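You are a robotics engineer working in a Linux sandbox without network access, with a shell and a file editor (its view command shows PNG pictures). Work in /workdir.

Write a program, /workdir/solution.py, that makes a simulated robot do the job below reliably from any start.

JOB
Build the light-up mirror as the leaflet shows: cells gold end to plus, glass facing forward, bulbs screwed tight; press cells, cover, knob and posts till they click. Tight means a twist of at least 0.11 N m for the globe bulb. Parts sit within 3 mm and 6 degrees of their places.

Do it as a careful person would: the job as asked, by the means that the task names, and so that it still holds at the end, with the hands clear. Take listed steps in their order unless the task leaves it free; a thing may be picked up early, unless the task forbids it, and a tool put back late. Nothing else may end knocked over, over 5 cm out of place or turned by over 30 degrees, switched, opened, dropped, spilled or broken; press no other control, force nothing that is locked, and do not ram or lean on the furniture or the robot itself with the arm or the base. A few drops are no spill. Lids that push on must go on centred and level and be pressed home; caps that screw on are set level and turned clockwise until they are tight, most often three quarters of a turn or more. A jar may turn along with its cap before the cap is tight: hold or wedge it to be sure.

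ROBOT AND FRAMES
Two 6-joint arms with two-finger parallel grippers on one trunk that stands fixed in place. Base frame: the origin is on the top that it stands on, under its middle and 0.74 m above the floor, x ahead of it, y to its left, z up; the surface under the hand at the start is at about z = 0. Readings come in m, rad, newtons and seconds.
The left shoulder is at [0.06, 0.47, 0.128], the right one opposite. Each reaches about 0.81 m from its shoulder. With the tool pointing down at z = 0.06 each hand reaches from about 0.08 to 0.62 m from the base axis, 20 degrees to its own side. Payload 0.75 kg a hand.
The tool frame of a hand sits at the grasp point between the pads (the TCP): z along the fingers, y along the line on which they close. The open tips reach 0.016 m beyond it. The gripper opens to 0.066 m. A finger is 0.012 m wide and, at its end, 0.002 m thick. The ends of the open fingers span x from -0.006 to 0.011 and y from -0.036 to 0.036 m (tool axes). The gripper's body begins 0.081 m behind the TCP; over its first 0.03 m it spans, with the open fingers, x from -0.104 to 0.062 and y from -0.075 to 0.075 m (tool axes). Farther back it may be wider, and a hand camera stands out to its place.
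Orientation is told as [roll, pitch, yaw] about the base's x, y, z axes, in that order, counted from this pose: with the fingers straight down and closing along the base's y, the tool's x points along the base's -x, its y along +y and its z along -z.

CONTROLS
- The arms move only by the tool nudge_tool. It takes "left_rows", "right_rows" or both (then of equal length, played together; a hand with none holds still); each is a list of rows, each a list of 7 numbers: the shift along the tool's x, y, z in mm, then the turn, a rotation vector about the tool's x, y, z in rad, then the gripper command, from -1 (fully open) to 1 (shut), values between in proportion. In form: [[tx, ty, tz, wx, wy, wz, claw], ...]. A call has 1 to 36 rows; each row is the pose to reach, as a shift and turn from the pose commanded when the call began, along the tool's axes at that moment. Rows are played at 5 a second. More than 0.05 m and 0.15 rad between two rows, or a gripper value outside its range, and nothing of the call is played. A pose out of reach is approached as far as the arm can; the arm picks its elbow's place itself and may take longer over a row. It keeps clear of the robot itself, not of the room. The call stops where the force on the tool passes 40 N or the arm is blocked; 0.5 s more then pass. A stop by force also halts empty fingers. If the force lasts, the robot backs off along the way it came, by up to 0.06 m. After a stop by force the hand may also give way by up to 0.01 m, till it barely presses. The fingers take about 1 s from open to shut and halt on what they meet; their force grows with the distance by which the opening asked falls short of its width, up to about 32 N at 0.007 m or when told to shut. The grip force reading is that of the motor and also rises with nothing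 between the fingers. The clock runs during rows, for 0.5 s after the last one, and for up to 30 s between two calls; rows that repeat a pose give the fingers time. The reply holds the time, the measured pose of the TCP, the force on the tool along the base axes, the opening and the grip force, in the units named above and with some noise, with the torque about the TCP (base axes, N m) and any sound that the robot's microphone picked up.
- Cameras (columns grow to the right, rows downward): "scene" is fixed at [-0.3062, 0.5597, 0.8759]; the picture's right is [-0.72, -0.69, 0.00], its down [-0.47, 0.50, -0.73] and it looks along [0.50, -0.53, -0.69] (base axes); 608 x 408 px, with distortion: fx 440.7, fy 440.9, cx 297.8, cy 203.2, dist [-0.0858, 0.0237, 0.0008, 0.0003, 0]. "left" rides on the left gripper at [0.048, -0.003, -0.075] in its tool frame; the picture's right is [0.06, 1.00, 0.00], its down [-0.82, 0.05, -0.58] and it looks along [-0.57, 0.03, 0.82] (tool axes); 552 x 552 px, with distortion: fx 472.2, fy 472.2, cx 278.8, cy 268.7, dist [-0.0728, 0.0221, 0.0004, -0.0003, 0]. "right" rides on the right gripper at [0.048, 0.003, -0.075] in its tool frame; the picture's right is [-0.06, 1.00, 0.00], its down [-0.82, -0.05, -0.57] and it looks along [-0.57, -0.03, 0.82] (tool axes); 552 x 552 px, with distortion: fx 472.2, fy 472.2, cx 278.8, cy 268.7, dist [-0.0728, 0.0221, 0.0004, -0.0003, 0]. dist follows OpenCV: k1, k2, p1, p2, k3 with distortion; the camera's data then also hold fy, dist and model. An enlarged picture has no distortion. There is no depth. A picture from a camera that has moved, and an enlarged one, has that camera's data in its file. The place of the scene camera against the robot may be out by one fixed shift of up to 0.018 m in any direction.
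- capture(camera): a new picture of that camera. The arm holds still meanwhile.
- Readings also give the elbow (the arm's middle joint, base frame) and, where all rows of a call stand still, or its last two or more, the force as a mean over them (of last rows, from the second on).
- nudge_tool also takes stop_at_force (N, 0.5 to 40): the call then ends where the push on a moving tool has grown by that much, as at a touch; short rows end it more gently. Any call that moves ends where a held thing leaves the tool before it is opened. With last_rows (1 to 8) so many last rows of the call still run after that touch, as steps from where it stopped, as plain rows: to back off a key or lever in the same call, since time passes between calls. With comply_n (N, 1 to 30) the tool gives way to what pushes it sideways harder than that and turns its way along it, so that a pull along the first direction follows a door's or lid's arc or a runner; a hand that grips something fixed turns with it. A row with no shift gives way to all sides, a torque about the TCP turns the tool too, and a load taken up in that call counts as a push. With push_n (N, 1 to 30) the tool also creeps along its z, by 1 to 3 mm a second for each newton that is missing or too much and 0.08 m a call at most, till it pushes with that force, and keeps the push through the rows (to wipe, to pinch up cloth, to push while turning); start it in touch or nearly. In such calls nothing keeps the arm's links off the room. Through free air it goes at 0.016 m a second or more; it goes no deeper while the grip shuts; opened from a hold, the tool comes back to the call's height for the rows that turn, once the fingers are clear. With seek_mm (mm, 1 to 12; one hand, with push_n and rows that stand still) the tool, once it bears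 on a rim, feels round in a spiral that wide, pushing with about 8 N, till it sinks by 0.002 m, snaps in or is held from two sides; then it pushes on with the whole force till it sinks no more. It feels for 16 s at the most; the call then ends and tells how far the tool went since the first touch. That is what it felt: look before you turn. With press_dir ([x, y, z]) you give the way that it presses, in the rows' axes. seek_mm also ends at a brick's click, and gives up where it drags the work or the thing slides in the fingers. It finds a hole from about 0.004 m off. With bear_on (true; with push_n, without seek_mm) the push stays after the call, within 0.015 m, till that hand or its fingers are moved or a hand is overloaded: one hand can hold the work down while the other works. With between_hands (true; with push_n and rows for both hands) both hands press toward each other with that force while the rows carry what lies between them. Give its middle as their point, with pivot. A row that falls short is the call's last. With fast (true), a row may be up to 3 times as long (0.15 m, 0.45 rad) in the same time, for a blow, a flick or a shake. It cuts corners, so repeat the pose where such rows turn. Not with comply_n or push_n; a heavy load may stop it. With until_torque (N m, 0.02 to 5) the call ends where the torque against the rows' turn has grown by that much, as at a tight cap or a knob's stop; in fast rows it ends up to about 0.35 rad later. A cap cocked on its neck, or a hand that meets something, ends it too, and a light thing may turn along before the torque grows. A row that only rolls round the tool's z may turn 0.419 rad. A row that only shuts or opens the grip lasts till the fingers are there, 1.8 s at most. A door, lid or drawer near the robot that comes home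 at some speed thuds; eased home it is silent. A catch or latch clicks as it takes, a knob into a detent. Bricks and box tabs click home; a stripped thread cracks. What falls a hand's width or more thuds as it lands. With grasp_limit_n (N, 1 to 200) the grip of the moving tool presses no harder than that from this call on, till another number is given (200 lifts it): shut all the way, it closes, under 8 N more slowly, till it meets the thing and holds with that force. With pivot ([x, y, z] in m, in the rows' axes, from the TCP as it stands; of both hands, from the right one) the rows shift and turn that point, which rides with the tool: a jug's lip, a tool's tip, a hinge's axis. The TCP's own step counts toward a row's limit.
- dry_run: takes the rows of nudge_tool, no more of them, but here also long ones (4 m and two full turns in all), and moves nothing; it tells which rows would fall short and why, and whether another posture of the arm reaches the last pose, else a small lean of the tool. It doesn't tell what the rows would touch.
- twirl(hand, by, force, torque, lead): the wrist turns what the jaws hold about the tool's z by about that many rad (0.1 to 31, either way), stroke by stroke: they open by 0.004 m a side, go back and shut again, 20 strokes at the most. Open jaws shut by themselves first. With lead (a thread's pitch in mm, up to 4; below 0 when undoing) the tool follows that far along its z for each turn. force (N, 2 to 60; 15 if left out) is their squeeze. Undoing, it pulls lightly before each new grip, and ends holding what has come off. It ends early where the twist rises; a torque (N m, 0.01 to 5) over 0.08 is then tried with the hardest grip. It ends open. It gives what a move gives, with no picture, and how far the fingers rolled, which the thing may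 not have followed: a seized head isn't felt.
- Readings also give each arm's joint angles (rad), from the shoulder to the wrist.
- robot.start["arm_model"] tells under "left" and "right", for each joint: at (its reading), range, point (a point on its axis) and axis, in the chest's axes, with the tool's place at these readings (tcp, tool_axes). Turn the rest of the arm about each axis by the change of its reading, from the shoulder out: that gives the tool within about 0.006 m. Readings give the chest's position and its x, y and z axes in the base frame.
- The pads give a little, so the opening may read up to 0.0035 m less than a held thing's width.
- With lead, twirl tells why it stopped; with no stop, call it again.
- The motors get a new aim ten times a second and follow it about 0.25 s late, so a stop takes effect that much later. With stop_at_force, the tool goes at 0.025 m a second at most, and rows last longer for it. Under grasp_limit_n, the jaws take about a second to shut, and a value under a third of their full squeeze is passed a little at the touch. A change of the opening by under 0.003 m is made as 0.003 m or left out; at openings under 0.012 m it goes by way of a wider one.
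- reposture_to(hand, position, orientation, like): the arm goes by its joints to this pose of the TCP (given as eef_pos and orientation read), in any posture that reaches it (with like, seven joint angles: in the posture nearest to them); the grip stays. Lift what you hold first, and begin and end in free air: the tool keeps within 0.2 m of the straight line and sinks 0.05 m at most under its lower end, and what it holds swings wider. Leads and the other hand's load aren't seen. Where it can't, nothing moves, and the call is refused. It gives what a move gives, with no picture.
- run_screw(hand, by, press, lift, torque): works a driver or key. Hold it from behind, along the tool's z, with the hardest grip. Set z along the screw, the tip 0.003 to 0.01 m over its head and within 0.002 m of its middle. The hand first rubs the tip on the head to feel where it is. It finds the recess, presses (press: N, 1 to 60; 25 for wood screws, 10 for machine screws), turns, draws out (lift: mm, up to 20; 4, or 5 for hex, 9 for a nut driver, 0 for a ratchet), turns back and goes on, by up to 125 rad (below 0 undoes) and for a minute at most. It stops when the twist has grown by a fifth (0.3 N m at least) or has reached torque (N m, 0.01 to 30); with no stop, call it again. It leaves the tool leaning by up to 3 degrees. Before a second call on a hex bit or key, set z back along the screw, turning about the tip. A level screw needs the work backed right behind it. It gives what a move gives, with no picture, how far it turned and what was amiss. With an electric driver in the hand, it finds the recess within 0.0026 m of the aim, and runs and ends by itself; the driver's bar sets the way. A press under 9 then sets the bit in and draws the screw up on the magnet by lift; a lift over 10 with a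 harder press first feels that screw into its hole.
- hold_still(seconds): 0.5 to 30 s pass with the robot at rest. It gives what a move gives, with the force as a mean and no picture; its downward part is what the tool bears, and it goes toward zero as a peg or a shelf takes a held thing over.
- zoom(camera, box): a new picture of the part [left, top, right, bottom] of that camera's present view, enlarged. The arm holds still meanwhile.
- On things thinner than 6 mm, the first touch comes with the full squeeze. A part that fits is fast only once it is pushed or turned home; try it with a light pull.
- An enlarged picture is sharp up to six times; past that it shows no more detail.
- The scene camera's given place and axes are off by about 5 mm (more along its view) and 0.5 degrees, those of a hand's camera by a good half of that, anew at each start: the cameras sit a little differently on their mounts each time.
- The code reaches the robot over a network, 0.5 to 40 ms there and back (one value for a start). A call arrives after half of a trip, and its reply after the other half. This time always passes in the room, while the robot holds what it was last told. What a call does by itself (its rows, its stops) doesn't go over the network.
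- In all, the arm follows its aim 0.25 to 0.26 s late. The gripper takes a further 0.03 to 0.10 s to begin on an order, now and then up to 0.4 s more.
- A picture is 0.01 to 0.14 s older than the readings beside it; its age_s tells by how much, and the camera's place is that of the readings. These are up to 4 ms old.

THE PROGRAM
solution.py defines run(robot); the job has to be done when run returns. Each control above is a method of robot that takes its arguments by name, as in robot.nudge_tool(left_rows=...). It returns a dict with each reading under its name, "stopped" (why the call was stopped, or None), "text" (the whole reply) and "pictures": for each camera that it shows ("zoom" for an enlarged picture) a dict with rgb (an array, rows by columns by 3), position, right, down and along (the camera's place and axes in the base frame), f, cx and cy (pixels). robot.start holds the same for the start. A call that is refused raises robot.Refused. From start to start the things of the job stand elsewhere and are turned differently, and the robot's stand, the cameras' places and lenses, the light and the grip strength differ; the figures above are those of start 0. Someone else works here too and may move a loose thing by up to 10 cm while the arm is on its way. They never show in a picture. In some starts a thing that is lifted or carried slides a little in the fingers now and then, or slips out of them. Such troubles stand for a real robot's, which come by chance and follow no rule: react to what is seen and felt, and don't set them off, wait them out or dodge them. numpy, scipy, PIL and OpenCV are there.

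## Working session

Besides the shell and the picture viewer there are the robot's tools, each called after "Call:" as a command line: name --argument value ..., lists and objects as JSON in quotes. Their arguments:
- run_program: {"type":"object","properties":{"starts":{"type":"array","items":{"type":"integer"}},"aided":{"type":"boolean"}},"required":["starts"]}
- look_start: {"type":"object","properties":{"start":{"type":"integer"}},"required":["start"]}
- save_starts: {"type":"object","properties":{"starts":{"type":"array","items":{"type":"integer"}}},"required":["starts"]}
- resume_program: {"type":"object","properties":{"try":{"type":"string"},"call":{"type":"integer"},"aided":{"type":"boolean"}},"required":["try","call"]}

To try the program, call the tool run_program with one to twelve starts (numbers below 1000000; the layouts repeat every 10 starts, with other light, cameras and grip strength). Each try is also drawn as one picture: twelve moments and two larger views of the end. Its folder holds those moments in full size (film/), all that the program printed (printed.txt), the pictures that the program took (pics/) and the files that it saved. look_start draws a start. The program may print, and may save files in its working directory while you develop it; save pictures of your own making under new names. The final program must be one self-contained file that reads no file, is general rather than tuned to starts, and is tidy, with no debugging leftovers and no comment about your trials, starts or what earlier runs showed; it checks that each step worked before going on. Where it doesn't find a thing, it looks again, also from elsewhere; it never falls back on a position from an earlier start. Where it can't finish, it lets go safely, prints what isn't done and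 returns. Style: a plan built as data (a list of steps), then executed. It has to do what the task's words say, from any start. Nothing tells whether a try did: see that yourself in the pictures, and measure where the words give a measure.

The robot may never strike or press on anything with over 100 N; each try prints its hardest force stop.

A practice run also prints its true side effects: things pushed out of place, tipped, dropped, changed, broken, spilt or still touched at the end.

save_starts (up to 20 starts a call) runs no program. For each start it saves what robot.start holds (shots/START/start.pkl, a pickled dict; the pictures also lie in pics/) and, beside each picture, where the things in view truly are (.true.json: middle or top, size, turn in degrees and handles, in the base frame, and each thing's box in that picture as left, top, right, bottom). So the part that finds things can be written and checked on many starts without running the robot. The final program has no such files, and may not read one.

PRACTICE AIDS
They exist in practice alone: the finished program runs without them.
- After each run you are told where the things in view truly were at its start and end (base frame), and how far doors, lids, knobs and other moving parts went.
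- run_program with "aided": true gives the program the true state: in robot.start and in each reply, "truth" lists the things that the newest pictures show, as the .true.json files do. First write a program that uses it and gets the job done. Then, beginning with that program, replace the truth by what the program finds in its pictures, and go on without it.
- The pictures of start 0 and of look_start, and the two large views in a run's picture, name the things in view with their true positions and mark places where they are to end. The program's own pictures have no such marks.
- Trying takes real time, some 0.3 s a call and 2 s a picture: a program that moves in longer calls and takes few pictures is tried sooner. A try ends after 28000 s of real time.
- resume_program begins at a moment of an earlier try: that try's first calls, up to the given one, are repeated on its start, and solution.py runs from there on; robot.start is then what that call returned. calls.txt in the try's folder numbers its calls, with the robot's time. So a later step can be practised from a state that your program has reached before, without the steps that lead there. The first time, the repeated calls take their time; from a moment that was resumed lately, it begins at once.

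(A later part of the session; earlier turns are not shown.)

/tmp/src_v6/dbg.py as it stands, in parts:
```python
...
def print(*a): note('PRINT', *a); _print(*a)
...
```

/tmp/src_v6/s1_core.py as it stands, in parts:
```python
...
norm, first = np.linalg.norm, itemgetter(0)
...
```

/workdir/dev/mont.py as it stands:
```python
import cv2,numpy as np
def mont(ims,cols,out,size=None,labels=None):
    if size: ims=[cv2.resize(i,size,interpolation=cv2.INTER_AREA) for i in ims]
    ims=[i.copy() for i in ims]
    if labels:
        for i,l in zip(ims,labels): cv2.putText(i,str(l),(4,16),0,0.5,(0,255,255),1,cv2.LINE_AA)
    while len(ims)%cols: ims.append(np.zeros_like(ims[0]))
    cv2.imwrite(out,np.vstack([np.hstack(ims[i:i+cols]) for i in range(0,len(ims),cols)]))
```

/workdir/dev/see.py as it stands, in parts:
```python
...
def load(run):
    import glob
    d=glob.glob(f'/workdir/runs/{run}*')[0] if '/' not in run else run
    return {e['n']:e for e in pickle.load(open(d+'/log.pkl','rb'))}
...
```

Call:
run_program --starts '[30,31,32,33,34,35,36,37]' --aided true

```text
start 30: the program ran to its end; ended at 2004 s after 569 calls; force stops 0; side effects: mirror cell0 on the floor; picture: runs/029_start30/film.png
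truly, at the start (base frame, m): mirror panel middle [0.176, 0.325, 0.066], turned -6.0 degrees; bulb rail middle [0.163, 0.202, 0.04], turned -6.0 degrees; round magnifier middle [0.17, 0.264, 0.055], turned -6.0 degrees; blue cell middle [0.153, -0.197, 0.031], turned -90.0 degrees; blue cell middle [0.153, -0.283, 0.031], turned -90.0 degrees; battery cover middle [0.079, -0.205, 0.033], turned -90.0 degrees; dimmer knob middle [0.079, -0.295, 0.031], turned -90.0 degrees; grooved post middle [0.085, 0.272, 0.084], turned -96.0 degrees; grooved post middle [0.254, 0.255, 0.084], turned -96.0 degrees; globe bulb middle [0.212, -0.2, 0.035], turned -90.0 degrees; globe bulb middle [0.212, -0.28, 0.035], turned -90.0 degrees; globe bulb middle [0.272, -0.2, 0.035], turned -90.0 degrees; globe bulb middle [0.272, -0.28, 0.035], turned -90.0 degrees; bulb holder middle [0.167, -0.24, 0.014], turned -90.0 degrees; frame holder middle [0.17, 0.264, 0.012], turned -96.0 degrees
truly, at the end (base frame, m): mirror panel middle [0.176, 0.325, 0.066], turned -6.0 degrees; bulb rail middle [0.163, 0.202, 0.04], turned -6.0 degrees; round magnifier middle [0.17, 0.264, 0.055], turned -6.0 degrees; blue cell middle [-0.227, -0.235, -0.731], turned 14.0 degrees; blue cell middle [0.167, 0.062, 0.015], turned -90.0 degrees; battery cover middle [0.079, -0.205, 0.033], turned -90.0 degrees; dimmer knob middle [0.079, -0.295, 0.031], turned -90.0 degrees; grooved post middle [0.085, 0.272, 0.084], turned -96.0 degrees; grooved post middle [0.254, 0.255, 0.084], turned -96.0 degrees; globe bulb middle [0.212, -0.2, 0.035], turned -90.0 degrees; globe bulb middle [0.212, -0.28, 0.035], turned -90.0 degrees; globe bulb middle [0.272, -0.2, 0.035], turned -90.0 degrees; globe bulb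 middle [0.272, -0.28, 0.035], turned -90.0 degrees; bulb holder middle [0.167, -0.24, 0.014], turned -90.0 degrees; frame holder middle [0.17, 0.264, 0.012], turned -96.0 degrees; purple pyjama shorts middle [0.21, -0.861, 0.033], its own corners (two of the hem, then the upper outer ends) [[0.159, -0.853, 0.001], [0.165, -0.972, 0.001], [0.274, -0.985, 0.005], [0.299, -0.835, 0.003]], the middle of its top edge [0.228, -0.94, 0.001], 18% lying open
DROP 0 cell [151. -10.  78.]
cell: the right arm was stopped
cell: no grasp is within reach
cell: no grasp is within reach
cell: it is not as it was
cell: the right arm was stopped
cell: the right arm was stopped
cell: the right arm was stopped
cell: it found no way there; nothing moved
LOST the cell cannot be fitted
cover: it found no way there; nothing moved
cover: it found no way there; nothing moved
cover: it found no way there; nothing moved
cover: it found no way there; nothing moved
cover: it found no way there; nothing moved
LOST the cover cannot be fitted
knob: it found no way there; nothing moved
knob: it found no way there; nothing moved
knob: it found no way there; nothing moved
knob: it found no way there; nothing moved
knob: it found no way there; nothing moved
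LOST the knob cannot be fitted
post: it found no way there; nothing moved
post: it found no way there; nothing moved
post: it found no way there; nothing moved
post: it found no way there; nothing moved
post: it found no way there; nothing moved
LOST the post cannot be fitted
post: it found no way there; nothing moved
post: it found no way there; nothing moved
post: it found no way there; nothing moved
post: it found no way there; nothing moved
post: it found no way there; nothing moved
LOST the post cannot be fitted
magnifier: it found no way there; nothing moved
magnifier: it found no way there; nothing moved
magnifier: it found no way there; nothing moved
magnifier: it found no way there; nothing moved
magnifier: it found no way there; nothing moved
LOST the magnifier cannot be fitted
on leaving: it found no way there; nothing moved
not done: press cell, press cover, press knob, press post, press post, set mirror, set rail, set bulb, screw bulb, set bulb, screw bulb, set bulb, screw bulb, set bulb, screw bulb, set magnifier
real 3240 pics 187

start 31: the program ran to its end; ended at 3244 s after 1312 calls; force stops 0; side effects: none; picture: runs/029_start31/film.png
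truly, at the start (base frame, m): mirror panel middle [0.161, 0.341, 0.066], turned 13.0 degrees; bulb rail middle [0.189, 0.22, 0.04], turned 13.0 degrees; round magnifier middle [0.175, 0.28, 0.055], turned 13.0 degrees; blue cell middle [0.158, -0.219, 0.031], turned -92.0 degrees; blue cell middle [0.154, -0.305, 0.031], turned -92.0 degrees; battery cover middle [0.083, -0.223, 0.033], turned -92.0 degrees; dimmer knob middle [0.079, -0.313, 0.031], turned -92.0 degrees; grooved post middle [0.092, 0.261, 0.084], turned -77.0 degrees; grooved post middle [0.258, 0.299, 0.084], turned -77.0 degrees; globe bulb middle [0.216, -0.224, 0.035], turned -92.0 degrees; globe bulb middle [0.213, -0.304, 0.035], turned -92.0 degrees; globe bulb middle [0.276, -0.227, 0.035], turned -92.0 degrees; globe bulb middle [0.273, -0.307, 0.035], turned -92.0 degrees; bulb holder middle [0.169, -0.262, 0.014], turned -92.0 degrees; frame holder middle [0.175, 0.28, 0.012], turned -77.0 degrees; mirror leaflet middle [0.445, 0.005, 0.133], turned -90.0 degrees
truly, at the end (base frame, m): mirror panel middle [0.222, -0.002, 0.09], turned -90.0 degrees; bulb rail middle [0.221, -0.002, 0.166], turned -90.0 degrees; round magnifier middle [0.202, -0.07, 0.076], turned 103.0 degrees; battery cover middle [0.151, 0.061, 0.035], turned -90.0 degrees; dimmer knob middle [0.146, -0.031, 0.039], turned -90.0 degrees; grooved post middle [0.221, 0.099, 0.084], turned -90.0 degrees; grooved post middle [0.221, -0.101, 0.084], turned -90.0 degrees; globe bulb middle [0.221, 0.091, 0.194], turned -90.0 degrees; globe bulb middle [0.221, 0.029, 0.202], turned -90.0 degrees; globe bulb middle [0.221, -0.033, 0.202], turned -90.0 degrees; globe bulb middle [0.221, -0.095, 0.202], turned -89.0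 degrees; frame holder middle [0.175, 0.281, 0.012], turned -77.0 degrees; bulb holder middle [0.165, -0.268, 0.014], turned -94.0 degrees
DROP 0 cell [169. -75.  75.]
cell: the right arm was stopped
DROP 1 cell [136.  62.  55.]
cell: the right arm was stopped
DROP 2 cover [122. -40.  86.]
cover: the right arm was stopped
cover: no grasp is within reach
DROP 4 post [309. 141. 196.]
post: the left arm was stopped
DROP 16 magnifier [ 92. -18. 216.]
magnifier: the left arm was stopped
LOST the magnifier cannot be fitted
not done: screw bulb, screw bulb, screw bulb, set magnifier
real 4679 pics 302

start 32: the program ran to its end; ended at 2040 s after 1014 calls; force stops 1, the hardest at 46 N; side effects: none; picture: runs/029_start32/film.png
truly, at the start (base frame, m): mirror panel middle [0.184, 0.314, 0.066], turned -6.0 degrees; bulb rail middle [0.171, 0.19, 0.04], turned -6.0 degrees; round magnifier middle [0.178, 0.252, 0.055], turned -6.0 degrees; blue cell middle [0.166, -0.229, 0.031], turned -90.0 degrees; blue cell middle [0.165, -0.315, 0.031], turned -90.0 degrees; battery cover middle [0.091, -0.237, 0.033], turned -90.0 degrees; dimmer knob middle [0.091, -0.327, 0.031], turned -90.0 degrees; grooved post middle [0.093, 0.261, 0.084], turned -96.0 degrees; grooved post middle [0.262, 0.243, 0.084], turned -96.0 degrees; globe bulb middle [0.224, -0.233, 0.035], turned -90.0 degrees; globe bulb middle [0.224, -0.313, 0.035], turned -90.0 degrees; globe bulb middle [0.284, -0.233, 0.035], turned -90.0 degrees; globe bulb middle [0.284, -0.313, 0.035], turned -90.0 degrees; bulb holder middle [0.179, -0.272, 0.014], turned -90.0 degrees; frame holder middle [0.178, 0.252, 0.012], turned -96.0 degrees; mirror leaflet middle [0.446, 0.0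, 0.133], turned -90.0 degrees
truly, at the end (base frame, m): mirror panel middle [0.222, -0.001, 0.09], turned -90.0 degrees; bulb rail middle [0.222, 0.001, 0.166], turned -90.0 degrees; round magnifier middle [0.146, -0.092, 0.055], turned -90.0 degrees; battery cover middle [0.151, 0.062, 0.035], turned 90.0 degrees; dimmer knob middle [0.146, -0.03, 0.039], turned -91.0 degrees; grooved post middle [0.221, 0.1, 0.084], turned -90.0 degrees; grooved post middle [0.221, -0.1, 0.084], turned -90.0 degrees; globe bulb middle [0.222, 0.094, 0.194], turned -90.0 degrees; globe bulb middle [0.222, 0.032, 0.202], turned -90.0 degrees; globe bulb middle [0.289, -0.146, 0.013], turned -28.0 degrees; globe bulb middle [0.222, -0.092, 0.202], turned -90.0 degrees; bulb holder middle [0.176, -0.274, 0.014], turned -91.0 degrees; frame holder middle [0.177, 0.253, 0.012], turned -96.0 degrees
DROP 0 cell [147.  -6.  77.]
cell: the right arm was stopped
cell: the right arm was stopped
DROP 1 cell [ 174. -206.   99.]
cell: the right arm was stopped
DROP 2 cover [144.  62.  64.]
cover: the right arm was stopped
DROP 5 post [217. 101. 128.]
post: the left arm was stopped
DROP 12 bulb [ 259. -109.  233.]
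bulb: the right arm was stopped
bulb: no grasp is within reach
bulb: no grasp is within reach
bulb: no grasp is within reach
bulb: no grasp is within reach
LOST the bulb cannot be fitted
not done: screw bulb, set bulb, screw bulb, screw bulb
real 2793 pics 235

start 33: the program ran to its end; ended at 2331 s after 1085 calls; force stops 0; side effects: none; picture: runs/029_start33/film.png
truly, at the start (base frame, m): mirror panel middle [0.147, 0.311, 0.066], turned 2.0 degrees; bulb rail middle [0.15, 0.187, 0.04], turned 2.0 degrees; round magnifier middle [0.149, 0.249, 0.055], turned 2.0 degrees; blue cell middle [0.163, -0.211, 0.031], turned -96.0 degrees; blue cell middle [0.154, -0.297, 0.031], turned -96.0 degrees; battery cover middle [0.088, -0.212, 0.033], turned -96.0 degrees; dimmer knob middle [0.079, -0.301, 0.031], turned -96.0 degrees; grooved post middle [0.064, 0.246, 0.084], turned -88.0 degrees; grooved post middle [0.234, 0.251, 0.084], turned -88.0 degrees; globe bulb middle [0.221, -0.22, 0.035], turned -96.0 degrees; globe bulb middle [0.212, -0.3, 0.035], turned -96.0 degrees; globe bulb middle [0.28, -0.226, 0.035], turned -96.0 degrees; globe bulb middle [0.272, -0.306, 0.035], turned -96.0 degrees; bulb holder middle [0.172, -0.255, 0.014], turned -96.0 degrees; frame holder middle [0.149, 0.249, 0.012], turned -88.0 degrees; mirror leaflet middle [0.442, -0.003, 0.133], turned -90.0 degrees
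truly, at the end (base frame, m): mirror panel middle [0.221, -0.001, 0.09], turned -90.0 degrees; bulb rail middle [0.221, 0.0, 0.166], turned -90.0 degrees; round magnifier middle [0.026, 0.067, 0.004], turned -111.0 degrees; battery cover middle [0.151, 0.062, 0.035], turned -90.0 degrees; dimmer knob middle [0.146, -0.03, 0.039], turned -105.0 degrees; grooved post middle [0.221, 0.1, 0.084], turned -90.0 degrees; grooved post middle [0.221, -0.1, 0.084], turned -90.0 degrees; globe bulb middle [0.221, 0.093, 0.194], turned -91.0 degrees; globe bulb middle [0.221, 0.031, 0.202], turned -108.0 degrees; globe bulb middle [0.221, -0.031, 0.202], turned -90.0 degrees; globe bulb middle [0.222, -0.093, 0.202], turned -89.0 degrees; bulb holder middle [0.169, -0.259, 0.014], turned -97.0 degrees; frame holder middle [0.148, 0.252, 0.012], turned -88.0 degrees
DROP 0 cell [160. -34.  77.]
cell: the right arm was stopped
DROP 1 cell [128.  39.  66.]
cell: the right arm was stopped
DROP 3 knob [  91. -237.   76.]
knob: the right arm was stopped
DROP 10 bulb [206. -13. 253.]
bulb: the right arm was stopped
DROP 16 magnifier [ 89.  96. 199.]
magnifier: the left arm was stopped
magnifier: no grasp is within reach
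magnifier: no grasp is within reach
magnifier: no grasp is within reach
magnifier: no grasp is within reach
LOST the magnifier cannot be fitted
not done: screw bulb, screw bulb, screw bulb, set magnifier
real 3127 pics 259

start 34: the program ran to its end; ended at 2149 s after 1046 calls; force stops 0; side effects: none; picture: runs/029_start34/film.png
truly, at the start (base frame, m): mirror panel middle [0.146, 0.301, 0.066], turned -4.0 degrees; bulb rail middle [0.137, 0.177, 0.04], turned -4.0 degrees; round magnifier middle [0.141, 0.239, 0.055], turned -4.0 degrees; blue cell middle [0.169, -0.218, 0.031], turned -95.0 degrees; blue cell middle [0.162, -0.303, 0.031], turned -95.0 degrees; battery cover middle [0.094, -0.219, 0.033], turned -95.0 degrees; dimmer knob middle [0.087, -0.309, 0.031], turned -95.0 degrees; grooved post middle [0.057, 0.245, 0.084], turned -94.0 degrees; grooved post middle [0.226, 0.233, 0.084], turned -94.0 degrees; globe bulb middle [0.227, -0.225, 0.035], turned -95.0 degrees; globe bulb middle [0.22, -0.305, 0.035], turned -95.0 degrees; globe bulb middle [0.287, -0.23, 0.035], turned -95.0 degrees; globe bulb middle [0.28, -0.31, 0.035], turned -95.0 degrees; bulb holder middle [0.179, -0.262, 0.014], turned -95.0 degrees; frame holder middle [0.141, 0.239, 0.012], turned -94.0 degrees
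truly, at the end (base frame, m): mirror panel middle [0.221, 0.0, 0.09], turned -90.0 degrees; bulb rail middle [0.221, 0.001, 0.166], turned -90.0 degrees; round magnifier middle [0.182, -0.036, 0.034], turned -8.0 degrees; battery cover middle [0.151, 0.062, 0.035], turned -90.0 degrees; dimmer knob middle [0.146, -0.03, 0.039], turned 29.0 degrees; grooved post middle [0.221, 0.1, 0.084], turned -90.0 degrees; grooved post middle [0.221, -0.1, 0.084], turned -90.0 degrees; globe bulb middle [0.221, 0.094, 0.194], turned -91.0 degrees; globe bulb middle [0.027, -0.108, 0.013], turned -159.0 degrees; globe bulb middle [0.221, -0.03, 0.202], turned -90.0 degrees; globe bulb middle [0.221, -0.092, 0.202], turned -89.0 degrees; bulb holder middle [0.176, -0.265, 0.014], turned -96.0 degrees; frame holder middle [0.141, 0.24, 0.012], turned -94.0 degrees
DROP 0 cell [158.   8.  75.]
cell: the right arm was stopped
DROP 1 cell [136.  53.  57.]
cell: the right arm was stopped
DROP 3 knob [ 109. -225.   83.]
knob: the right arm was stopped
knob: the right arm has no free way
DROP 10 bulb [217.   2. 250.]
bulb: the right arm was stopped
bulb: no grasp is within reach
bulb: no grasp is within reach
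bulb: no grasp is within reach
bulb: no grasp is within reach
LOST the bulb cannot be fitted
DROP 16 magnifier [110. -67. 172.]
magnifier: the left arm was stopped
magnifier: no grasp is within reach
magnifier: no grasp is within reach
magnifier: no grasp is within reach
magnifier: no grasp is within reach
LOST the magnifier cannot be fitted
not done: set bulb, screw bulb, screw bulb, screw bulb, set magnifier
real 2921 pics 244

start 35: the program ran to its end; ended at 1458 s after 646 calls; force stops 3, the hardest at 50 N; side effects: none; picture: runs/029_start35/film.png
truly, at the start (base frame, m): mirror panel middle [0.155, 0.338, 0.066], turned 16.0 degrees; bulb rail middle [0.189, 0.219, 0.04], turned 16.0 degrees; round magnifier middle [0.172, 0.278, 0.055], turned 16.0 degrees; blue cell middle [0.16, -0.224, 0.031], turned -86.0 degrees; blue cell middle [0.167, -0.31, 0.031], turned -86.0 degrees; battery cover middle [0.086, -0.238, 0.033], turned -86.0 degrees; dimmer knob middle [0.093, -0.327, 0.031], turned -86.0 degrees; grooved post middle [0.09, 0.255, 0.084], turned -74.0 degrees; grooved post middle [0.254, 0.302, 0.084], turned -74.0 degrees; globe bulb middle [0.219, -0.222, 0.035], turned -86.0 degrees; globe bulb middle [0.225, -0.302, 0.035], turned -86.0 degrees; globe bulb middle [0.278, -0.218, 0.035], turned -86.0 degrees; globe bulb middle [0.285, -0.298, 0.035], turned -86.0 degrees; bulb holder middle [0.177, -0.266, 0.014], turned -86.0 degrees; frame holder middle [0.172, 0.278, 0.012], turned -74.0 degrees
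truly, at the end (base frame, m): mirror panel middle [0.154, 0.338, 0.066], turned 16.0 degrees; bulb rail middle [0.189, 0.219, 0.04], turned 16.0 degrees; round magnifier middle [0.146, -0.092, 0.055], turned -90.0 degrees; blue cell middle [0.117, -0.136, 0.009], turned 169.0 degrees; battery cover middle [0.151, 0.062, 0.035], turned -90.0 degrees; dimmer knob middle [0.146, -0.03, 0.039], turned -89.0 degrees; grooved post middle [0.263, 0.197, 0.01], turned 105.0 degrees; grooved post middle [0.221, -0.1, 0.084], turned -90.0 degrees; globe bulb middle [0.219, -0.222, 0.035], turned -86.0 degrees; globe bulb middle [0.225, -0.302, 0.035], turned -86.0 degrees; globe bulb middle [0.278, -0.218, 0.035], turned -86.0 degrees; globe bulb middle [0.285, -0.298, 0.035], turned -86.0 degrees; frame holder middle [0.172, 0.279, 0.012], turned -74.0 degrees; bulb holder middle [0.177, -0.266, 0.014], turned -86.0 degrees
DROP 0 cell [131. -99.  75.]
cell: the right arm was stopped
DROP 1 cell [ 191. -102.  105.]
cell: the right arm was stopped
cell: the right arm was stopped
cell: the right arm was stopped
cell: the right arm was stopped
LOST the cell cannot be fitted
DROP 2 cover [  96. -159.   75.]
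cover: the right arm was stopped
DROP 5 post [219.  98. 130.]
post: the left arm was stopped
post: no grasp is within reach
post: no grasp is within reach
post: no grasp is within reach
post: no grasp is within reach
LOST the post cannot be fitted
not done: press cell, press post, set mirror, set rail, set bulb, screw bulb, set bulb, screw bulb, set bulb, screw bulb, set bulb, screw bulb
real 2194 pics 148

start 36: the program ran to its end; ended at 2555 s after 1205 calls; force stops 0; side effects: none; picture: runs/029_start36/film.png
truly, at the start (base frame, m): mirror panel middle [0.148, 0.334, 0.066], turned 20.0 degrees; bulb rail middle [0.189, 0.217, 0.04], turned 20.0 degrees; round magnifier middle [0.168, 0.275, 0.055], turned 20.0 degrees; blue cell middle [0.168, -0.198, 0.031], turned -94.0 degrees; blue cell middle [0.162, -0.284, 0.031], turned -94.0 degrees; battery cover middle [0.093, -0.201, 0.033], turned -94.0 degrees; dimmer knob middle [0.087, -0.291, 0.031], turned -94.0 degrees; grooved post middle [0.088, 0.247, 0.084], turned -70.0 degrees; grooved post middle [0.248, 0.304, 0.084], turned -70.0 degrees; globe bulb middle [0.226, -0.205, 0.035], turned -94.0 degrees; globe bulb middle [0.22, -0.285, 0.035], turned -94.0 degrees; globe bulb middle [0.286, -0.209, 0.035], turned -94.0 degrees; globe bulb middle [0.28, -0.289, 0.035], turned -94.0 degrees; bulb holder middle [0.178, -0.242, 0.014], turned -94.0 degrees; frame holder middle [0.168, 0.275, 0.012], turned -70.0 degrees
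truly, at the end (base frame, m): mirror panel middle [0.221, -0.002, 0.09], turned -90.0 degrees; bulb rail middle [0.221, -0.002, 0.166], turned -90.0 degrees; round magnifier middle [0.146, -0.094, 0.055], turned -90.0 degrees; battery cover middle [0.151, 0.06, 0.035], turned -90.0 degrees; dimmer knob middle [0.146, -0.032, 0.039], turned -90.0 degrees; grooved post middle [0.22, 0.099, 0.084], turned -90.0 degrees; grooved post middle [0.221, -0.101, 0.084], turned -90.0 degrees; globe bulb middle [0.22, 0.091, 0.194], turned -91.0 degrees; globe bulb middle [0.221, 0.029, 0.202], turned -89.0 degrees; globe bulb middle [0.221, -0.033, 0.202], turned -89.0 degrees; globe bulb middle [0.187, -0.067, 0.043], turned 116.0 degrees; frame holder middle [0.167, 0.279, 0.012], turned -71.0 degrees; bulb holder middle [0.174, -0.247, 0.014], turned -95.0 degrees
DROP 0 cell [183. -13.  75.]
cell: the right arm was stopped
DROP 1 cell [135.  53.  64.]
cell: the right arm was stopped
DROP 2 cover [129. -49.  84.]
cover: the right arm was stopped
DROP 5 post [101. 231. 164.]
post: the left arm was stopped
DROP 14 bulb [ 263. -210.  149.]
bulb: the right arm was stopped
bulb: the fingers missed it
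bulb: it did not stay in its seat
bulb: the right arm has no free way
bulb: the right arm has no free way
LOST the bulb cannot be fitted
not done: screw bulb, screw bulb, set bulb, screw bulb
real 3267 pics 278

start 37: the program ran to its end; ended at 1618 s after 718 calls; force stops 0; side effects: none; picture: runs/029_start37/film.png
truly, at the start (base frame, m): mirror panel middle [0.17, 0.326, 0.066], turned 4.0 degrees; bulb rail middle [0.18, 0.202, 0.04], turned 4.0 degrees; round magnifier middle [0.175, 0.264, 0.055], turned 4.0 degrees; blue cell middle [0.165, -0.21, 0.031], turned -96.0 degrees; blue cell middle [0.156, -0.295, 0.031], turned -96.0 degrees; battery cover middle [0.09, -0.21, 0.033], turned -96.0 degrees; dimmer knob middle [0.081, -0.299, 0.031], turned -96.0 degrees; grooved post middle [0.09, 0.257, 0.084], turned -86.0 degrees; grooved post middle [0.26, 0.27, 0.084], turned -86.0 degrees; globe bulb middle [0.223, -0.219, 0.035], turned -96.0 degrees; globe bulb middle [0.215, -0.298, 0.035], turned -96.0 degrees; globe bulb middle [0.282, -0.225, 0.035], turned -96.0 degrees; globe bulb middle [0.274, -0.304, 0.035], turned -96.0 degrees; bulb holder middle [0.174, -0.254, 0.014], turned -96.0 degrees; frame holder middle [0.175, 0.264, 0.012], turned -86.0 degrees
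truly, at the end (base frame, m): mirror panel middle [0.17, 0.327, 0.066], turned 4.0 degrees; bulb rail middle [0.179, 0.206, 0.04], turned 4.0 degrees; round magnifier middle [0.146, -0.092, 0.055], turned -90.0 degrees; battery cover middle [0.151, 0.062, 0.035], turned -90.0 degrees; dimmer knob middle [0.146, -0.03, 0.039], turned -15.0 degrees; grooved post middle [0.164, 0.14, 0.078], turned -102.0 degrees; grooved post middle [0.221, -0.1, 0.084], turned -90.0 degrees; globe bulb middle [0.223, -0.218, 0.035], turned -96.0 degrees; globe bulb middle [0.215, -0.298, 0.035], turned -96.0 degrees; globe bulb middle [0.283, -0.225, 0.035], turned -96.0 degrees; globe bulb middle [0.275, -0.304, 0.035], turned -96.0 degrees; frame holder middle [0.174, 0.265, 0.012], turned -86.0 degrees; bulb holder middle [0.175, -0.254, 0.014], turned -96.0 degrees; mirror leaflet middle [0.443, 0.013, 0.133], turned -88.0 degrees
DROP 0 cell [179. -71.  77.]
cell: the right arm was stopped
DROP 1 cell [ 153. -228.   72.]
cell: the right arm was stopped
knob: it is not where it was
DROP 3 knob [ 129. -107.   72.]
knob: the right arm was stopped
knob: the right arm has no free way
DROP 5 post [220. 103. 129.]
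post: the left arm was stopped
post: no grasp is within reach
post: no grasp is within reach
post: no grasp is within reach
post: no grasp is within reach
LOST the post cannot be fitted
not done: press post, set mirror, set rail, set bulb, screw bulb, set bulb, screw bulb, set bulb, screw bulb, set bulb, screw bulb
real 2436 pics 174
```

```bash
cd /workdir; cat dev/txt.sh; cat dev/see.py; grep -n -v "steady\|  #" runs/029_start30/dbg.txt | cut -c1-260 | sed -n 1,140p | grep -v '^[0-9]*:  File\|^[0-9]*:    \|Traceback\|^[0-9]*:$' | head -70
```

```text
#!/bin/sh
# txt.sh RUN [from-pattern] : dbg text without picture lines
f=$(ls -d /workdir/runs/$1* | head -1)/dbg.txt
sed -n "/${2:-==}/,\$p" $f | grep -v '^  #' | grep -v '^  File\|^    [ a-zA-Z~^]\|^Traceback' | sed 's/  */ /g' | cut -c1-${3:-150}
import sys, pickle, cv2, numpy as np
sys.path.insert(0,'/workdir/dev')
from mont import mont
def load(run):
    import glob
    d=glob.glob(f'/workdir/runs/{run}*')[0] if '/' not in run else run
    return {e['n']:e for e in pickle.load(open(d+'/log.pkl','rb'))}
def img(e,raw=False):
    if raw:
        im=cv2.imdecode(e['raw'],1)[...,::-1]
        return im.copy() if e['cam']=='scene' else im[::-1,::-1].copy()
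    return cv2.imdecode(e['over'],1)
if __name__=='__main__':
    L=load(sys.argv[1]); ims=[];labs=[]
    cols=int(sys.argv[2]); size=int(sys.argv[3])
    for a in sys.argv[4:]:
        raw=a.endswith('r'); n=int(a.rstrip('r'))
        im=img(L[n],raw); h,w=im.shape[:2]; s=size/max(h,w)
        im=cv2.resize(im,None,fx=s,fy=s,interpolation=cv2.INTER_AREA if s<1 else cv2.INTER_CUBIC)
        o=np.zeros((size,size,3),np.uint8); o[:im.shape[0],:im.shape[1]]=im[:size,:size]
        cv2.putText(o,a,(4,16),0,0.55,(0,255,255),2); ims.append(o)
    while len(ims)%cols: ims.append(np.zeros_like(ims[0]))
    cv2.imwrite('/workdir/m1.png',np.vstack([np.hstack(ims[i:i+cols]) for i in range(0,len(ims),cols)]))
4:calibration 2.00 [-0.9  0.7 -3.4] x1 next 2.00 [-0.9  0.7 -3.4]
13:learnt left [0.91 0.84 0.88 0.86 1.   0.99] [-0.19  0.26 -0.03  1.88 -1.09 -2.2 ] [-0.73 -0.84  2.02 -0.01 -0.    0.01] [-0.75  0.39 -3.34  0.01  0.11 -0.14]
14:calibration 2.00 [ 1.4 -2.  -1.9] x1 next 2.00 [ 1.4 -2.  -1.9]
21:learnt right [0.92 0.84 0.85 0.85 1.   0.99] [ 0.31  0.77 -0.5  -2.17  1.68  0.6 ] [ 0.15  0.84 -0.98  0.   -0.01  0.  ] [ 1.05 -2.28 -1.83 -0.35  0.28 -0.01]
22:[([174.6,  -0.9,   0. ,   0. ,   0. ,  -0.2]), ([ 164.5, -240.6,    0. ,    0. ,    0. ,   -0.4]), ([169. , 262.9,   0. ,   0. ,   0. ,  -6.1])]
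23:== 0 cell press call 53 112.3
24:grasp right 0/0 1.08 36 [   0.     2.5   12.   127.3 -127.3    0. ] [-9.5 62.  15.   0.   0.   0. ]
29:fetch miss [-0.35 -1.28 -0.95]
34:fetch miss [-0.09 -1.17 -0.77]
35:at grasp [-0.28 -1.44  0.96]
37:held 16.3 [-0.1 -1.8  0.9 -0.4 -0.2 -0.2]
38:   ! 75 nudge_tool {'stopped': 'let fall'}
39:DROP 0 cell [151.1 -10.5  78.   -0.4   0.   -0.3]
58:<run_path>.Trouble: the right arm was stopped
60:PRINT cell: the right arm was stopped
61:== 0 cell press call 75 152.3
62:   ! 76 nudge_tool {'heard': 'thud'}
73:hunt cell [([  5.7, -13. ,  35.8,  20.3, -12.2, -61.2]), ([  2.9, -14.5,  34.8,   7.4,  -3.7, -53.1]), ([  4.5, -13.2,  34.4,  14.4,  -7.4, -53.6])]
78:hunted cell 4 0.45 [([ -0.1, -33.2,  50.6,  -2.9,   2.5, -80.2]), ([ -1.3, -32.3,  50.3,  -2.9,   2.4, -79.8]), ([ -2.3, -31.7,  49.9,  -3.7,   3. , -78.2])] 0
83:hunt cell [([  1.2, -35. ,  51.3,  12.9, -13.4, -91.6]), ([  0. , -34.2,  49.7,   9.6,  -9.3, -88.3]), ([  13. ,   -6.5,   38.9,   23. ,  -29.2, -100.4])]
88:hunted cell 4 0.51 [([  1.7, -36.6,  53.5,  -0.1,   0.1, -78.6]), ([  2.2, -33.5,  50.9,   4.9,  -4.5, -84.8]), ([-22.3, -25.3,  46.9,  -2.5,   2.7, -94.7])] 1
98:<run_path>.Trouble: no grasp is within reach
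100:PRINT cell: no grasp is within reach
101:== 0 cell press call 125 374.9
114:hunt cell [([ -1.9, -23.9,  39.8,   6. ,  -5.8, -87.9]), ([  1.7, -23.8,  40. ,  -1.8,   1.8, -90.1]), ([  8.3, -24. ,  41.4,  -1. ,  -1. ,  91.8])]
119:hunted cell 4 0.47 [([ -2.7, -26.2,  44.4,   6.5,  -6.9, -92.9]), ([ -3.4, -30.7,  48.4,  -6.6,   5.3, -77.2]), ([ -2.4, -26.7,  45. ,   3. ,  -2.9, -87.3])] 2
124:hunt cell [([  0.4, -33.5,  49.5,   9. ,  -8.8, -88.7]), ([  7.7, -14. ,  32.5,  13.2,  -8.7, -66.5]), ([  2.6,  -2.1,  26.8,  14.1, -13.2, -85.5])]
129:hunted cell 4 0.51 [([  1.9, -35.9,  52.7,   0.4,  -0.3, -78.9]), ([  1.6, -34.6,  51.9,   2.4,  -2.2, -84.3]), ([  1.3, -35.5,  52.9,  -3.3,   2.6, -74.9])] 3
139:<run_path>.Trouble: no grasp is within reach
141:PRINT cell: no grasp is within reach
142:== 0 cell press call 184 626.4
157:hunt cell [([-10.3, -23.7,  41.4, -17.8,  16.1, -83. ]), ([ -8.7, -23.8,  42.1, -18.8,  16.6, -81.7]), ([-11.9, -21.2,  34.9, -16. ,  13.5, -79.5])]
162:hunted cell 4 0.46 [([ -3.5, -37.5,  54. ,  -8.8,   6.4, -71.4]), ([  5.2, -33.8,  51.3, -18.5,  10. , -56.3]), ([  5.8, -34.2,  51.2, -20.4,  12.1, -60.4])] 4
167:hunt cell [([  5. , -28.9,  42.8,  19.9, -22.8, -95.7]), ([ -0.7, -25.6,  37. ,  19.2, -22.6, -97.2]), ([ -1.1, -26.3,  39.1,  19.5, -24.1, -99.9])]
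172:hunted cell 4 0.46 [([  0.7, -32.8,  50.8,   2.9,  -2.7, -85.6]), ([ -2.3, -26.1,  44.5,   7.9,  -8.2, -92.1]), ([ -1.3, -27.2,  46.2,   4.7,  -4.9, -91.8])] 5
180:hunt cell [([ -9. ,   2.7,  22.3,  16.2, -13.7, -79.8]), ([ -8.7,   3.9,  23.2,  17. , -14.2, -79. ]), ([  -4.1,   15.6,   36. ,    3. ,   -3.7, -102.8])]
185:hunted cell 4 0.47 [([   1.4,   35.1,   53.8,   -3. ,    4.1, -108. ]), ([  7.9,  12.2,  38.1,  25.1, -14.3, -58.2]), ([  7.3,  11.2,  37.7,  25.4, -13.7, -55.7])] 6
190:hunt cell [([ 431.8, -120.4,   10. ,  -18.8,    4.8,  -28.4]), ([ 432.9, -121.6,    9.2,    7.2,   26.3,  147.5]), ([ 432.3, -120.4,    9.5,    7.1,   26.8,  148.1])]
195:hunted cell 4 0.42 [([392.7, -86.2,  18.5,   8.8,  42.6, 151.4]), ([402. , -92.2,   2. ,   4.9,   0. ,   0. ]), ([ 430.6, -122.2,    1.7,   12.7,   44.1,  142. ])] 7
202:hunt cell [([466.2,  19.1,  10.7,  -6.8,   1.7, -27.7]), ([467. ,  17.6,  14.7,  -6. ,   1.5, -29. ]), ([462.5,  18.5,  20.3,   0.5,   2. , 152.4])]
206:hunted cell 3 0.33 [([439.6,  41. ,  15.6, -31.2,  24. , -72.4]), ([438.9,  40.1,  16.1, -32.2,  25.9, -74.4]), ([447.5,  43.5,  10.1, -32.1,  24.9, -72.6])] 8
213:hunt cell [([ 144.9, -286.6,   32.2,    8.6,    0.1,    0.8]), ([ 145.6, -286.4,   30.8,    9.8,    0.1,    1.4]), ([ 145.1, -286.3,   31. ,    6.3,   -0.1,   -2.4])]
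218:hunted cell 4 0.56 [([ 153.5, -283. ,   30.9,    0.3,    0. ,    0.4]), ([ 151.2, -286.5,   28.7,   -5.1,    0.2,   -4.4]), ([ 153.8, -285.7,   30.1,   -0.9,    0. ,   -4.2])] 9
219:grasp right 0/0 1.28 36 [   0.     2.5   12.   127.3 -127.3   -0. ] [-9.5 62.  15.   0.   0.   0. ]
223:fetch miss [-0.81 -0.81  0.16]
224:at grasp [-0.75 -0.24  0.7 ]
226:held 16.3 [-0.  -0.9  0.4 -0.6  0.1  0.1]
228:held 16.3 [-0.1 -0.7  0.2 -0.2  0.1  0.2]
231:held 16.3 [-0.1 -0.7  0.2 -0.6  0.1  0.2]
234:held 16.3 [-0.1 -0.6  0.2 -0.5  0.1  0.3]
241:hover [ 0.73  0.01 26.34  0.59  0.01 26.41]
242:  down [ 0.75 -0.01 20.38  0.58 -0.01 20.39] 0.29 []
243:  down [ 0.9  -0.49 15.25  0.69 -0.49 15.33] 0.9 []
244:  down [ 0.72 -0.91  8.18  0.46 -0.91  8.2 ] 0.15 []
245:  down [ 0.39 -0.06  4.11 -0.03 -0.07  4.39] 3.7 []
246:   ! 381 nudge_tool {'heard': 'snap'}
247:  down [ 0.2  -0.07 -0.5  -0.24 -0.07 -0.22] 4.14 ['snap']
250:left [ 0.7  0.1  0.2 -0.  -0.   0.2]
251:== 1 cell press call 391 1402.2
252:grasp right 0/0 1.16 36 [   0.     2.5   12.   127.3 -127.3    0. ] [-40.5  62.   15.    0.    0.    0. ]
266:<run_path>.Trouble: it is not as it was
268:PRINT cell: it is not as it was
269:== 1 cell press call 396 1413.6
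278:hunt cell [([ 113.1, -394.2,    9.3,    0.1,   -0.2, -136.4]), ([ 116.1, -396.8,    9.6,   -7. ,   -2.7,   42.3]), ([ 113.4, -394.7,    8.5,  -11.3,   -4.6,   44.2])]
279:   ! 426 nudge_tool {'right hand out of reach, approached as far as the arm can': "row 21 (row 21: the arm would meet the robot's body; short by 0.005 m and 0.017 rad)"}
```

```bash
cd /workdir; sed -n '279,330p' runs/029_start30/dbg.txt | grep -v '^  #\|^  File\|^    [ a-zA-Z~^]\|^Traceback' | cut -c1-250; cat > dev/hunts.py <<'EOF'
"""hunts.py RUN : each hunt's result against the truth"""
import sys,pickle,glob,numpy as np,re
NM=dict(cell='blue cell',cover='battery cover',knob='dimmer knob',post='grooved post',rail='bulb rail',bulb='globe bulb',magnifier='round magn',mirror='mirror panel')
MID=dict(cell=0.8,cover=11,knob=8,post=77.5,rail=15,bulb=30,magnifier=49,mirror=60)
for d in sorted(glob.glob(f'runs/{sys.argv[1]}*')):
    try: H=pickle.load(open(d+'/hunts.pkl','rb'))
    except Exception: continue
    M=[l.split()[3] for l in open(d+'/dbg.txt') if l.startswith('hunted')]
    for i,h in enumerate(H):
        P=h['pose']; c=P[:3,3]+P[:3,1 if h['name']=='cell' else 2]*MID[h['name']]
        T=[t for v in h['views'][::-1] for t in v['truth'] or [] if NM[h['name']] in t['name']]
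        t=min(T,key=lambda t:np.linalg.norm(np.array(t['centre'])*1000-c),default=None)
        ax=P[:3,1] if h['name']=='cell' else P[:3,2]
        print(d[-2:],i,h['tag'],M[i],'belief',c.round().astype(int),'ax',ax.round(2),'| truth',t and ((np.array(t['centre'])*1000).round().astype(int).tolist(),t['yaw'],t['tilt']),'err %.1f'%np.linalg.norm(np.array(t['centre'])*1000-c) if t else '')
EOF
python dev/hunts.py 029
```

```text
   ! 426 nudge_tool {'right hand out of reach, approached as far as the arm can': "row 21 (row 21: the arm would meet the robot's body; short by 0.005 m and 0.017 rad)"}
<run_path>.Trouble: the right arm was stopped

PRINT cell: the right arm was stopped
== 1 cell press call 426 1512.8
hunt cell [([  40.1, -525.1,   14. ,    7.2,    4.1,   59.1]), ([  40.8, -525.5,   14.1,    0.7,    0.4,   60.3]), ([  41.1, -525.5,   14.6,    2.8,    1.6,   60.6])]
   ! 453 nudge_tool {'right hand out of reach, approached as far as the arm can': "row 13 (row 13: the arm would meet the robot's body; short by 0.011 m and 0.157 rad)"}
30 0 0cell 0.45 belief [  1 -33  51] ax [ 0.98  0.17 -0.06] | truth ([153, -283, 31], -90.0, 10) err 293.3
30 1 0cell 0.51 belief [  2 -36  53] ax [ 0.98  0.2  -0.  ] | truth ([153, -283, 31], -90.0, 10) err 289.8
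30 2 0cell 0.47 belief [ -2 -26  44] ax [ 0.99 -0.05  0.15] | truth ([153, -283, 31], -90.0, 10) err 300.1
30 3 0cell 0.51 belief [  3 -36  53] ax [0.98 0.19 0.01] | truth ([153, -283, 31], -90.0, 10) err 290.2
30 4 0cell 0.46 belief [ -3 -37  54] ax [ 0.93  0.31 -0.18] | truth ([153, -283, 31], -90.0, 10) err 291.8
30 5 0cell 0.46 belief [  2 -33  51] ax [1.   0.08 0.06] | truth ([153, -283, 31], -90.0, 10) err 293.2
30 6 0cell 0.47 belief [ 2 35 54] ax [ 0.95 -0.31 -0.08] | truth ([153, -283, 31], -90.0, 10) err 352.6
30 7 0cell 0.42 belief [392 -87  19] ax [-0.34 -0.78  0.52] | truth ([153, -283, 31], -90.0, 10) err 309.8
30 8 0cell 0.33 belief [440  41  15] ax [ 0.78  0.21 -0.6 ] | truth ([153, -283, 31], -90.0, 10) err 433.4
30 9 0cell 0.56 belief [ 154 -282   31] ax [-0.01  1.    0.01] | truth ([153, -283, 31], -90.0, 10) err 0.9
30 10 1cell 0.42 belief [ -72 -647   -1] ax [ 0.04 -1.    0.01] | truth ([167, 62, 15], -90.0, 10) err 748.7
30 11 1cell 0.26 belief [  55 -503   36] ax [0.21 0.96 0.18] | truth ([167, 62, 15], -90.0, 10) err 576.6
31 0 0cell 0.82 belief [ 173 -141   34] ax [0.02 0.97 0.24] | truth ([169, -143, 34], -91.0, 19) err 4.8
31 1 1cell 0.8 belief [154  48  26] ax [-0.57  0.72 -0.39] | truth ([152, 46, 27], -52.0, 117) err 3.4
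31 2 1cell 0.79 belief [154  47  26] ax [-0.58  0.71 -0.39] | truth ([152, 46, 27], -52.0, 116) err 3.1
31 3 1cell 0.79 belief [153  44  26] ax [-0.71  0.58 -0.4 ] | truth ([151, 42, 27], -41.0, 80) err 3.1
31 4 1cell 0.78 belief [132  35  31] ax [-0.12  0.8  -0.59] | truth ([130, 33, 32], -83.0, 42) err 3.1
31 5 2cover 0.69 belief [11 -5  3] ax [-0.04  0.03  1.  ] | truth ([80, -94, 25], -82.0, 28) err 114.8
31 6 2cover 0.93 belief [ 84 -93  25] ax [-0.46 -0.08  0.89] | truth ([80, -94, 25], -82.0, 28) err 3.8
31 7 4post 0.62 belief [307 185  36] ax [-0.42  0.85  0.33] | truth ([303, 178, 41], 28.0, 66) err 9.5
31 8 16magnifier 0.58 belief [-102  -77  -25] ax [-0.14 -0.93 -0.33] | truth ([202, -70, 76], 103.0, 159) err 320.9
31 9 16magnifier 0.56 belief [-141  -32    7] ax [-0.23 -0.84 -0.49] | truth ([202, -70, 76], 103.0, 159) err 351.9
31 10 16magnifier 0.54 belief [-187  -11  -16] ax [ 0.09  0.93 -0.35] | truth ([202, -70, 76], 103.0, 159) err 404.0
31 11 16magnifier 0.51 belief [-225   73   11] ax [-0.36  0.9  -0.27] | truth ([202, -70, 76], 103.0, 159) err 454.8
32 0 0cell 0.87 belief [ 37 -57   9] ax [ 0.08  1.   -0.01] | truth ([43, -59, 9], -95.0, 79) err 6.3
32 1 1cell 0.86 belief [ 171 -267   34] ax [ 0.77  0.64 -0.08] | truth ([176, -268, 33], -139.0, 30) err 5.5
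32 2 2cover 0.88 belief [135  31  41] ax [-0.03 -0.01  1.  ] | truth ([141, 30, 41], -90.0, 0) err 6.2
32 3 12bulb 0.83 belief [ 284 -144   14] ax [0.29 0.91 0.3 ] | truth ([289, -146, 13], -28.0, 74) err 5.7
33 0 0cell 0.81 belief [168 -94  39] ax [ 0.06  1.   -0.01] | truth ([169, -96, 39], -93.0, 14) err 1.9
33 1 1cell 0.81 belief [116   0  39] ax [ 0.02  1.   -0.01] | truth ([118, -2, 39], -92.0, 11) err 3.0
33 2 3knob 0.87 belief [  78 -301   31] ax [-0.03 -0.01  1.  ] | truth ([78, -302, 31], -96.0, 0) err 1.2
33 3 10bulb 0.84 belief [  83 -130   13] ax [-0.41  0.87  0.27] | truth ([84, -132, 13], -153.0, 75) err 2.6
33 4 10bulb 0.82 belief [  68 -123   13] ax [-0.28  0.94  0.21] | truth ([69, -125, 13], -160.0, 75) err 2.1
33 5 16magnifier 0.84 belief [23 67  5] ax [ 0.93 -0.36  0.  ] | truth ([26, 67, 4], -111.0, 90) err 2.7
34 0 0cell 0.8 belief [171 -49  38] ax [ 0.03  1.   -0.02] | truth ([167, -48, 39], -91.0, 9) err 3.7
34 1 1cell 0.79 belief [131  32  31] ax [-0.01  0.81 -0.59] | truth ([127, 34, 32], -90.0, 37) err 4.5
34 2 3knob 0.88 belief [  94 -299   31] ax [0.01 0.02 1.  ] | truth ([89, -297, 31], -95.0, 0) err 5.1
34 3 10bulb 0.71 belief [383 -91  67] ax [0.07 0.91 0.42] | truth ([285, -234, 35], -95.0, 0) err 175.7
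34 4 16magnifier 0.8 belief [190 -37  34] ax [ 0.18  0.98 -0.03] | truth ([182, -36, 34], -8.0, 90) err 7.8
35 0 0cell 0.84 belief [ 107 -143    8] ax [0.95 0.31 0.  ] | truth ([109, -143, 9], -162.0, 167) err 2.2
35 1 1cell 0.86 belief [ 162 -150    8] ax [ 1.   -0.08 -0.01] | truth ([164, -150, 9], 176.0, 116) err 2.6
35 2 1cell 0.84 belief [ 114 -136    8] ax [ 0.98 -0.18 -0.02] | truth ([117, -136, 9], 169.0, 124) err 3.0
35 3 2cover 0.94 belief [  85 -229   33] ax [ 0.02 -0.01  1.  ] | truth ([88, -229, 33], -86.0, 0) err 3.2
35 4 5post 0.85 belief [261 195  10] ax [0.97 0.25 0.  ] | truth ([263, 197, 10], 105.0, 90) err 2.6
36 0 0cell 0.81 belief [170 -69  38] ax [ 0.07  1.   -0.02] | truth ([168, -73, 39], -94.0, 85) err 4.0
36 1 1cell 0.85 belief [129  16  39] ax [-0.01  1.    0.01] | truth ([128, 12, 39], -90.0, 11) err 4.6
36 2 2cover 0.93 belief [ 110 -113   38] ax [-0.1  -0.08  0.99] | truth ([109, -117, 39], -92.0, 7) err 4.2
36 3 5post 0.89 belief [ 90 251  83] ax [ 0. -0.  1.] | truth ([88, 248, 84], -71.0, 0) err 3.5
36 4 14bulb 0.79 belief [ 260 -237   31] ax [-0.13 -0.72  0.68] | truth ([268, -253, 35], -100.0, 74) err 18.4
36 5 14bulb 0.76 belief [ 257 -228   31] ax [-0.18 -0.72  0.67] | truth ([261, -248, 35], -97.0, 75) err 20.7
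36 6 14bulb 0.79 belief [181 -62  38] ax [-0.27 -0.63  0.73] | truth ([187, -67, 43], 116.0, 75) err 9.8
37 0 0cell 0.85 belief [ 177 -141   35] ax [0.09 0.98 0.15] | truth ([178, -144, 36], -96.0, 16) err 3.1
37 1 1cell 0.86 belief [ 155 -289   30] ax [ 0.1   0.99 -0.02] | truth ([157, -292, 31], -96.0, 14) err 3.9
37 2 3knob 0.89 belief [ 107 -217   31] ax [ 0.   -0.03  1.  ] | truth ([109, -220, 31], -101.0, 0) err 3.4
37 3 3knob 0.82 belief [ 214 -154   13] ax [ 0.21  0.98 -0.05] | truth ([217, -155, 13], 170.0, 90) err 2.7
37 4 5post 0.62 belief [360  77   5] ax [-0.01  1.   -0.03] | truth ([172, 184, 67], -86.0, 41) err 224.5
```

```bash
cd /workdir; cat > dev/slides.py <<'EOF'
import sys,glob,re,numpy as np
for r in sys.argv[1:]:
  for d in sorted(glob.glob(f'runs/{r}*')):
    out=[];tag='';prev=None
    for l in open(d+'/dbg.txt'):
        if l.startswith('=='): tag=''.join(l.split()[1:3]);prev=None;i=0
        if l.startswith('held'):
            v=np.array(re.findall(r'-?\d+\.?\d*',l)[1:4],float); i+=1
            if prev is None and abs(v[2])>3 or prev is not None and abs(v[2]-prev[2])>1.5: out.append(f'{tag}#{i}:{v[2]-(0 if prev is None else prev[2]):.0f}')
            prev=v
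        if l.startswith('PRINT') and 'built' not in l: out.append(l[6:40].strip())
    print(d[5:],*out)
EOF
python dev/slides.py 026 027
```

```text
026_start40 rail: it did not stay in its seat 7rail#1:-3 16magnifier#3:-2
026_start41 bulb: the rail is not where it was
026_start42 1cell#2:2 knob: it is not where it was 16magnifier#3:12 magnifier: the left arm was stoppe magnifier: the magnifier is not to magnifier: the magnifier is not to magnifier: it is not where it was magnifier: the magnifier is not to magnifier: the magnifier is not to magnifier: it is not where it was giving up: the magnifier cannot be not done: set magnifier
026_start43
026_start44 bulb: the right arm cannot reach bulb: the rail is not where it was
026_start45 cell: the right arm was stopped cell: no grasp is within reach cell: no grasp is within reach cell: no grasp is within reach cell: no grasp is within reach cell: no grasp is within reach cell: no grasp is within reach giving up: the cell cannot be fitt not done: press cell, press cell,
026_start46
026_start47 5post#3:3 6mirror#3:13 7rail#2:2
026_start48 6mirror#5:2 mirror: it did not stay in its sea 6mirror#5:4 rail: it did not stay in its seat 12bulb#6:4 12bulb#8:-5 12bulb#18:4 bulb: the rail is not where it was bulb: the right arm has no free wa bulb: the rail is not where it was rail: no grasp is within reach rail: no grasp is within reach rail: no grasp is within reach rail: no grasp is within reach rail: no grasp is within reach rail: no grasp is within reach giving up: the rail cannot be fitt not done: set rail, set bulb, scre
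026_start49
027_start50 6mirror#7:-2 6mirror#9:-5 6mirror#10:5
027_start51 6mirror#2:4 6mirror#5:2
027_start52
027_start53 3knob#5:-2 4post#5:2
027_start54
027_start55 6mirror#3:-2 6mirror#5:2
027_start56 16magnifier#3:-2
027_start57
027_start58 5post#3:2 6mirror#3:-2 magnifier: the fingers missed it magnifier: the fingers missed it 16magnifier#3:-2
027_start59 6mirror#2:4
```

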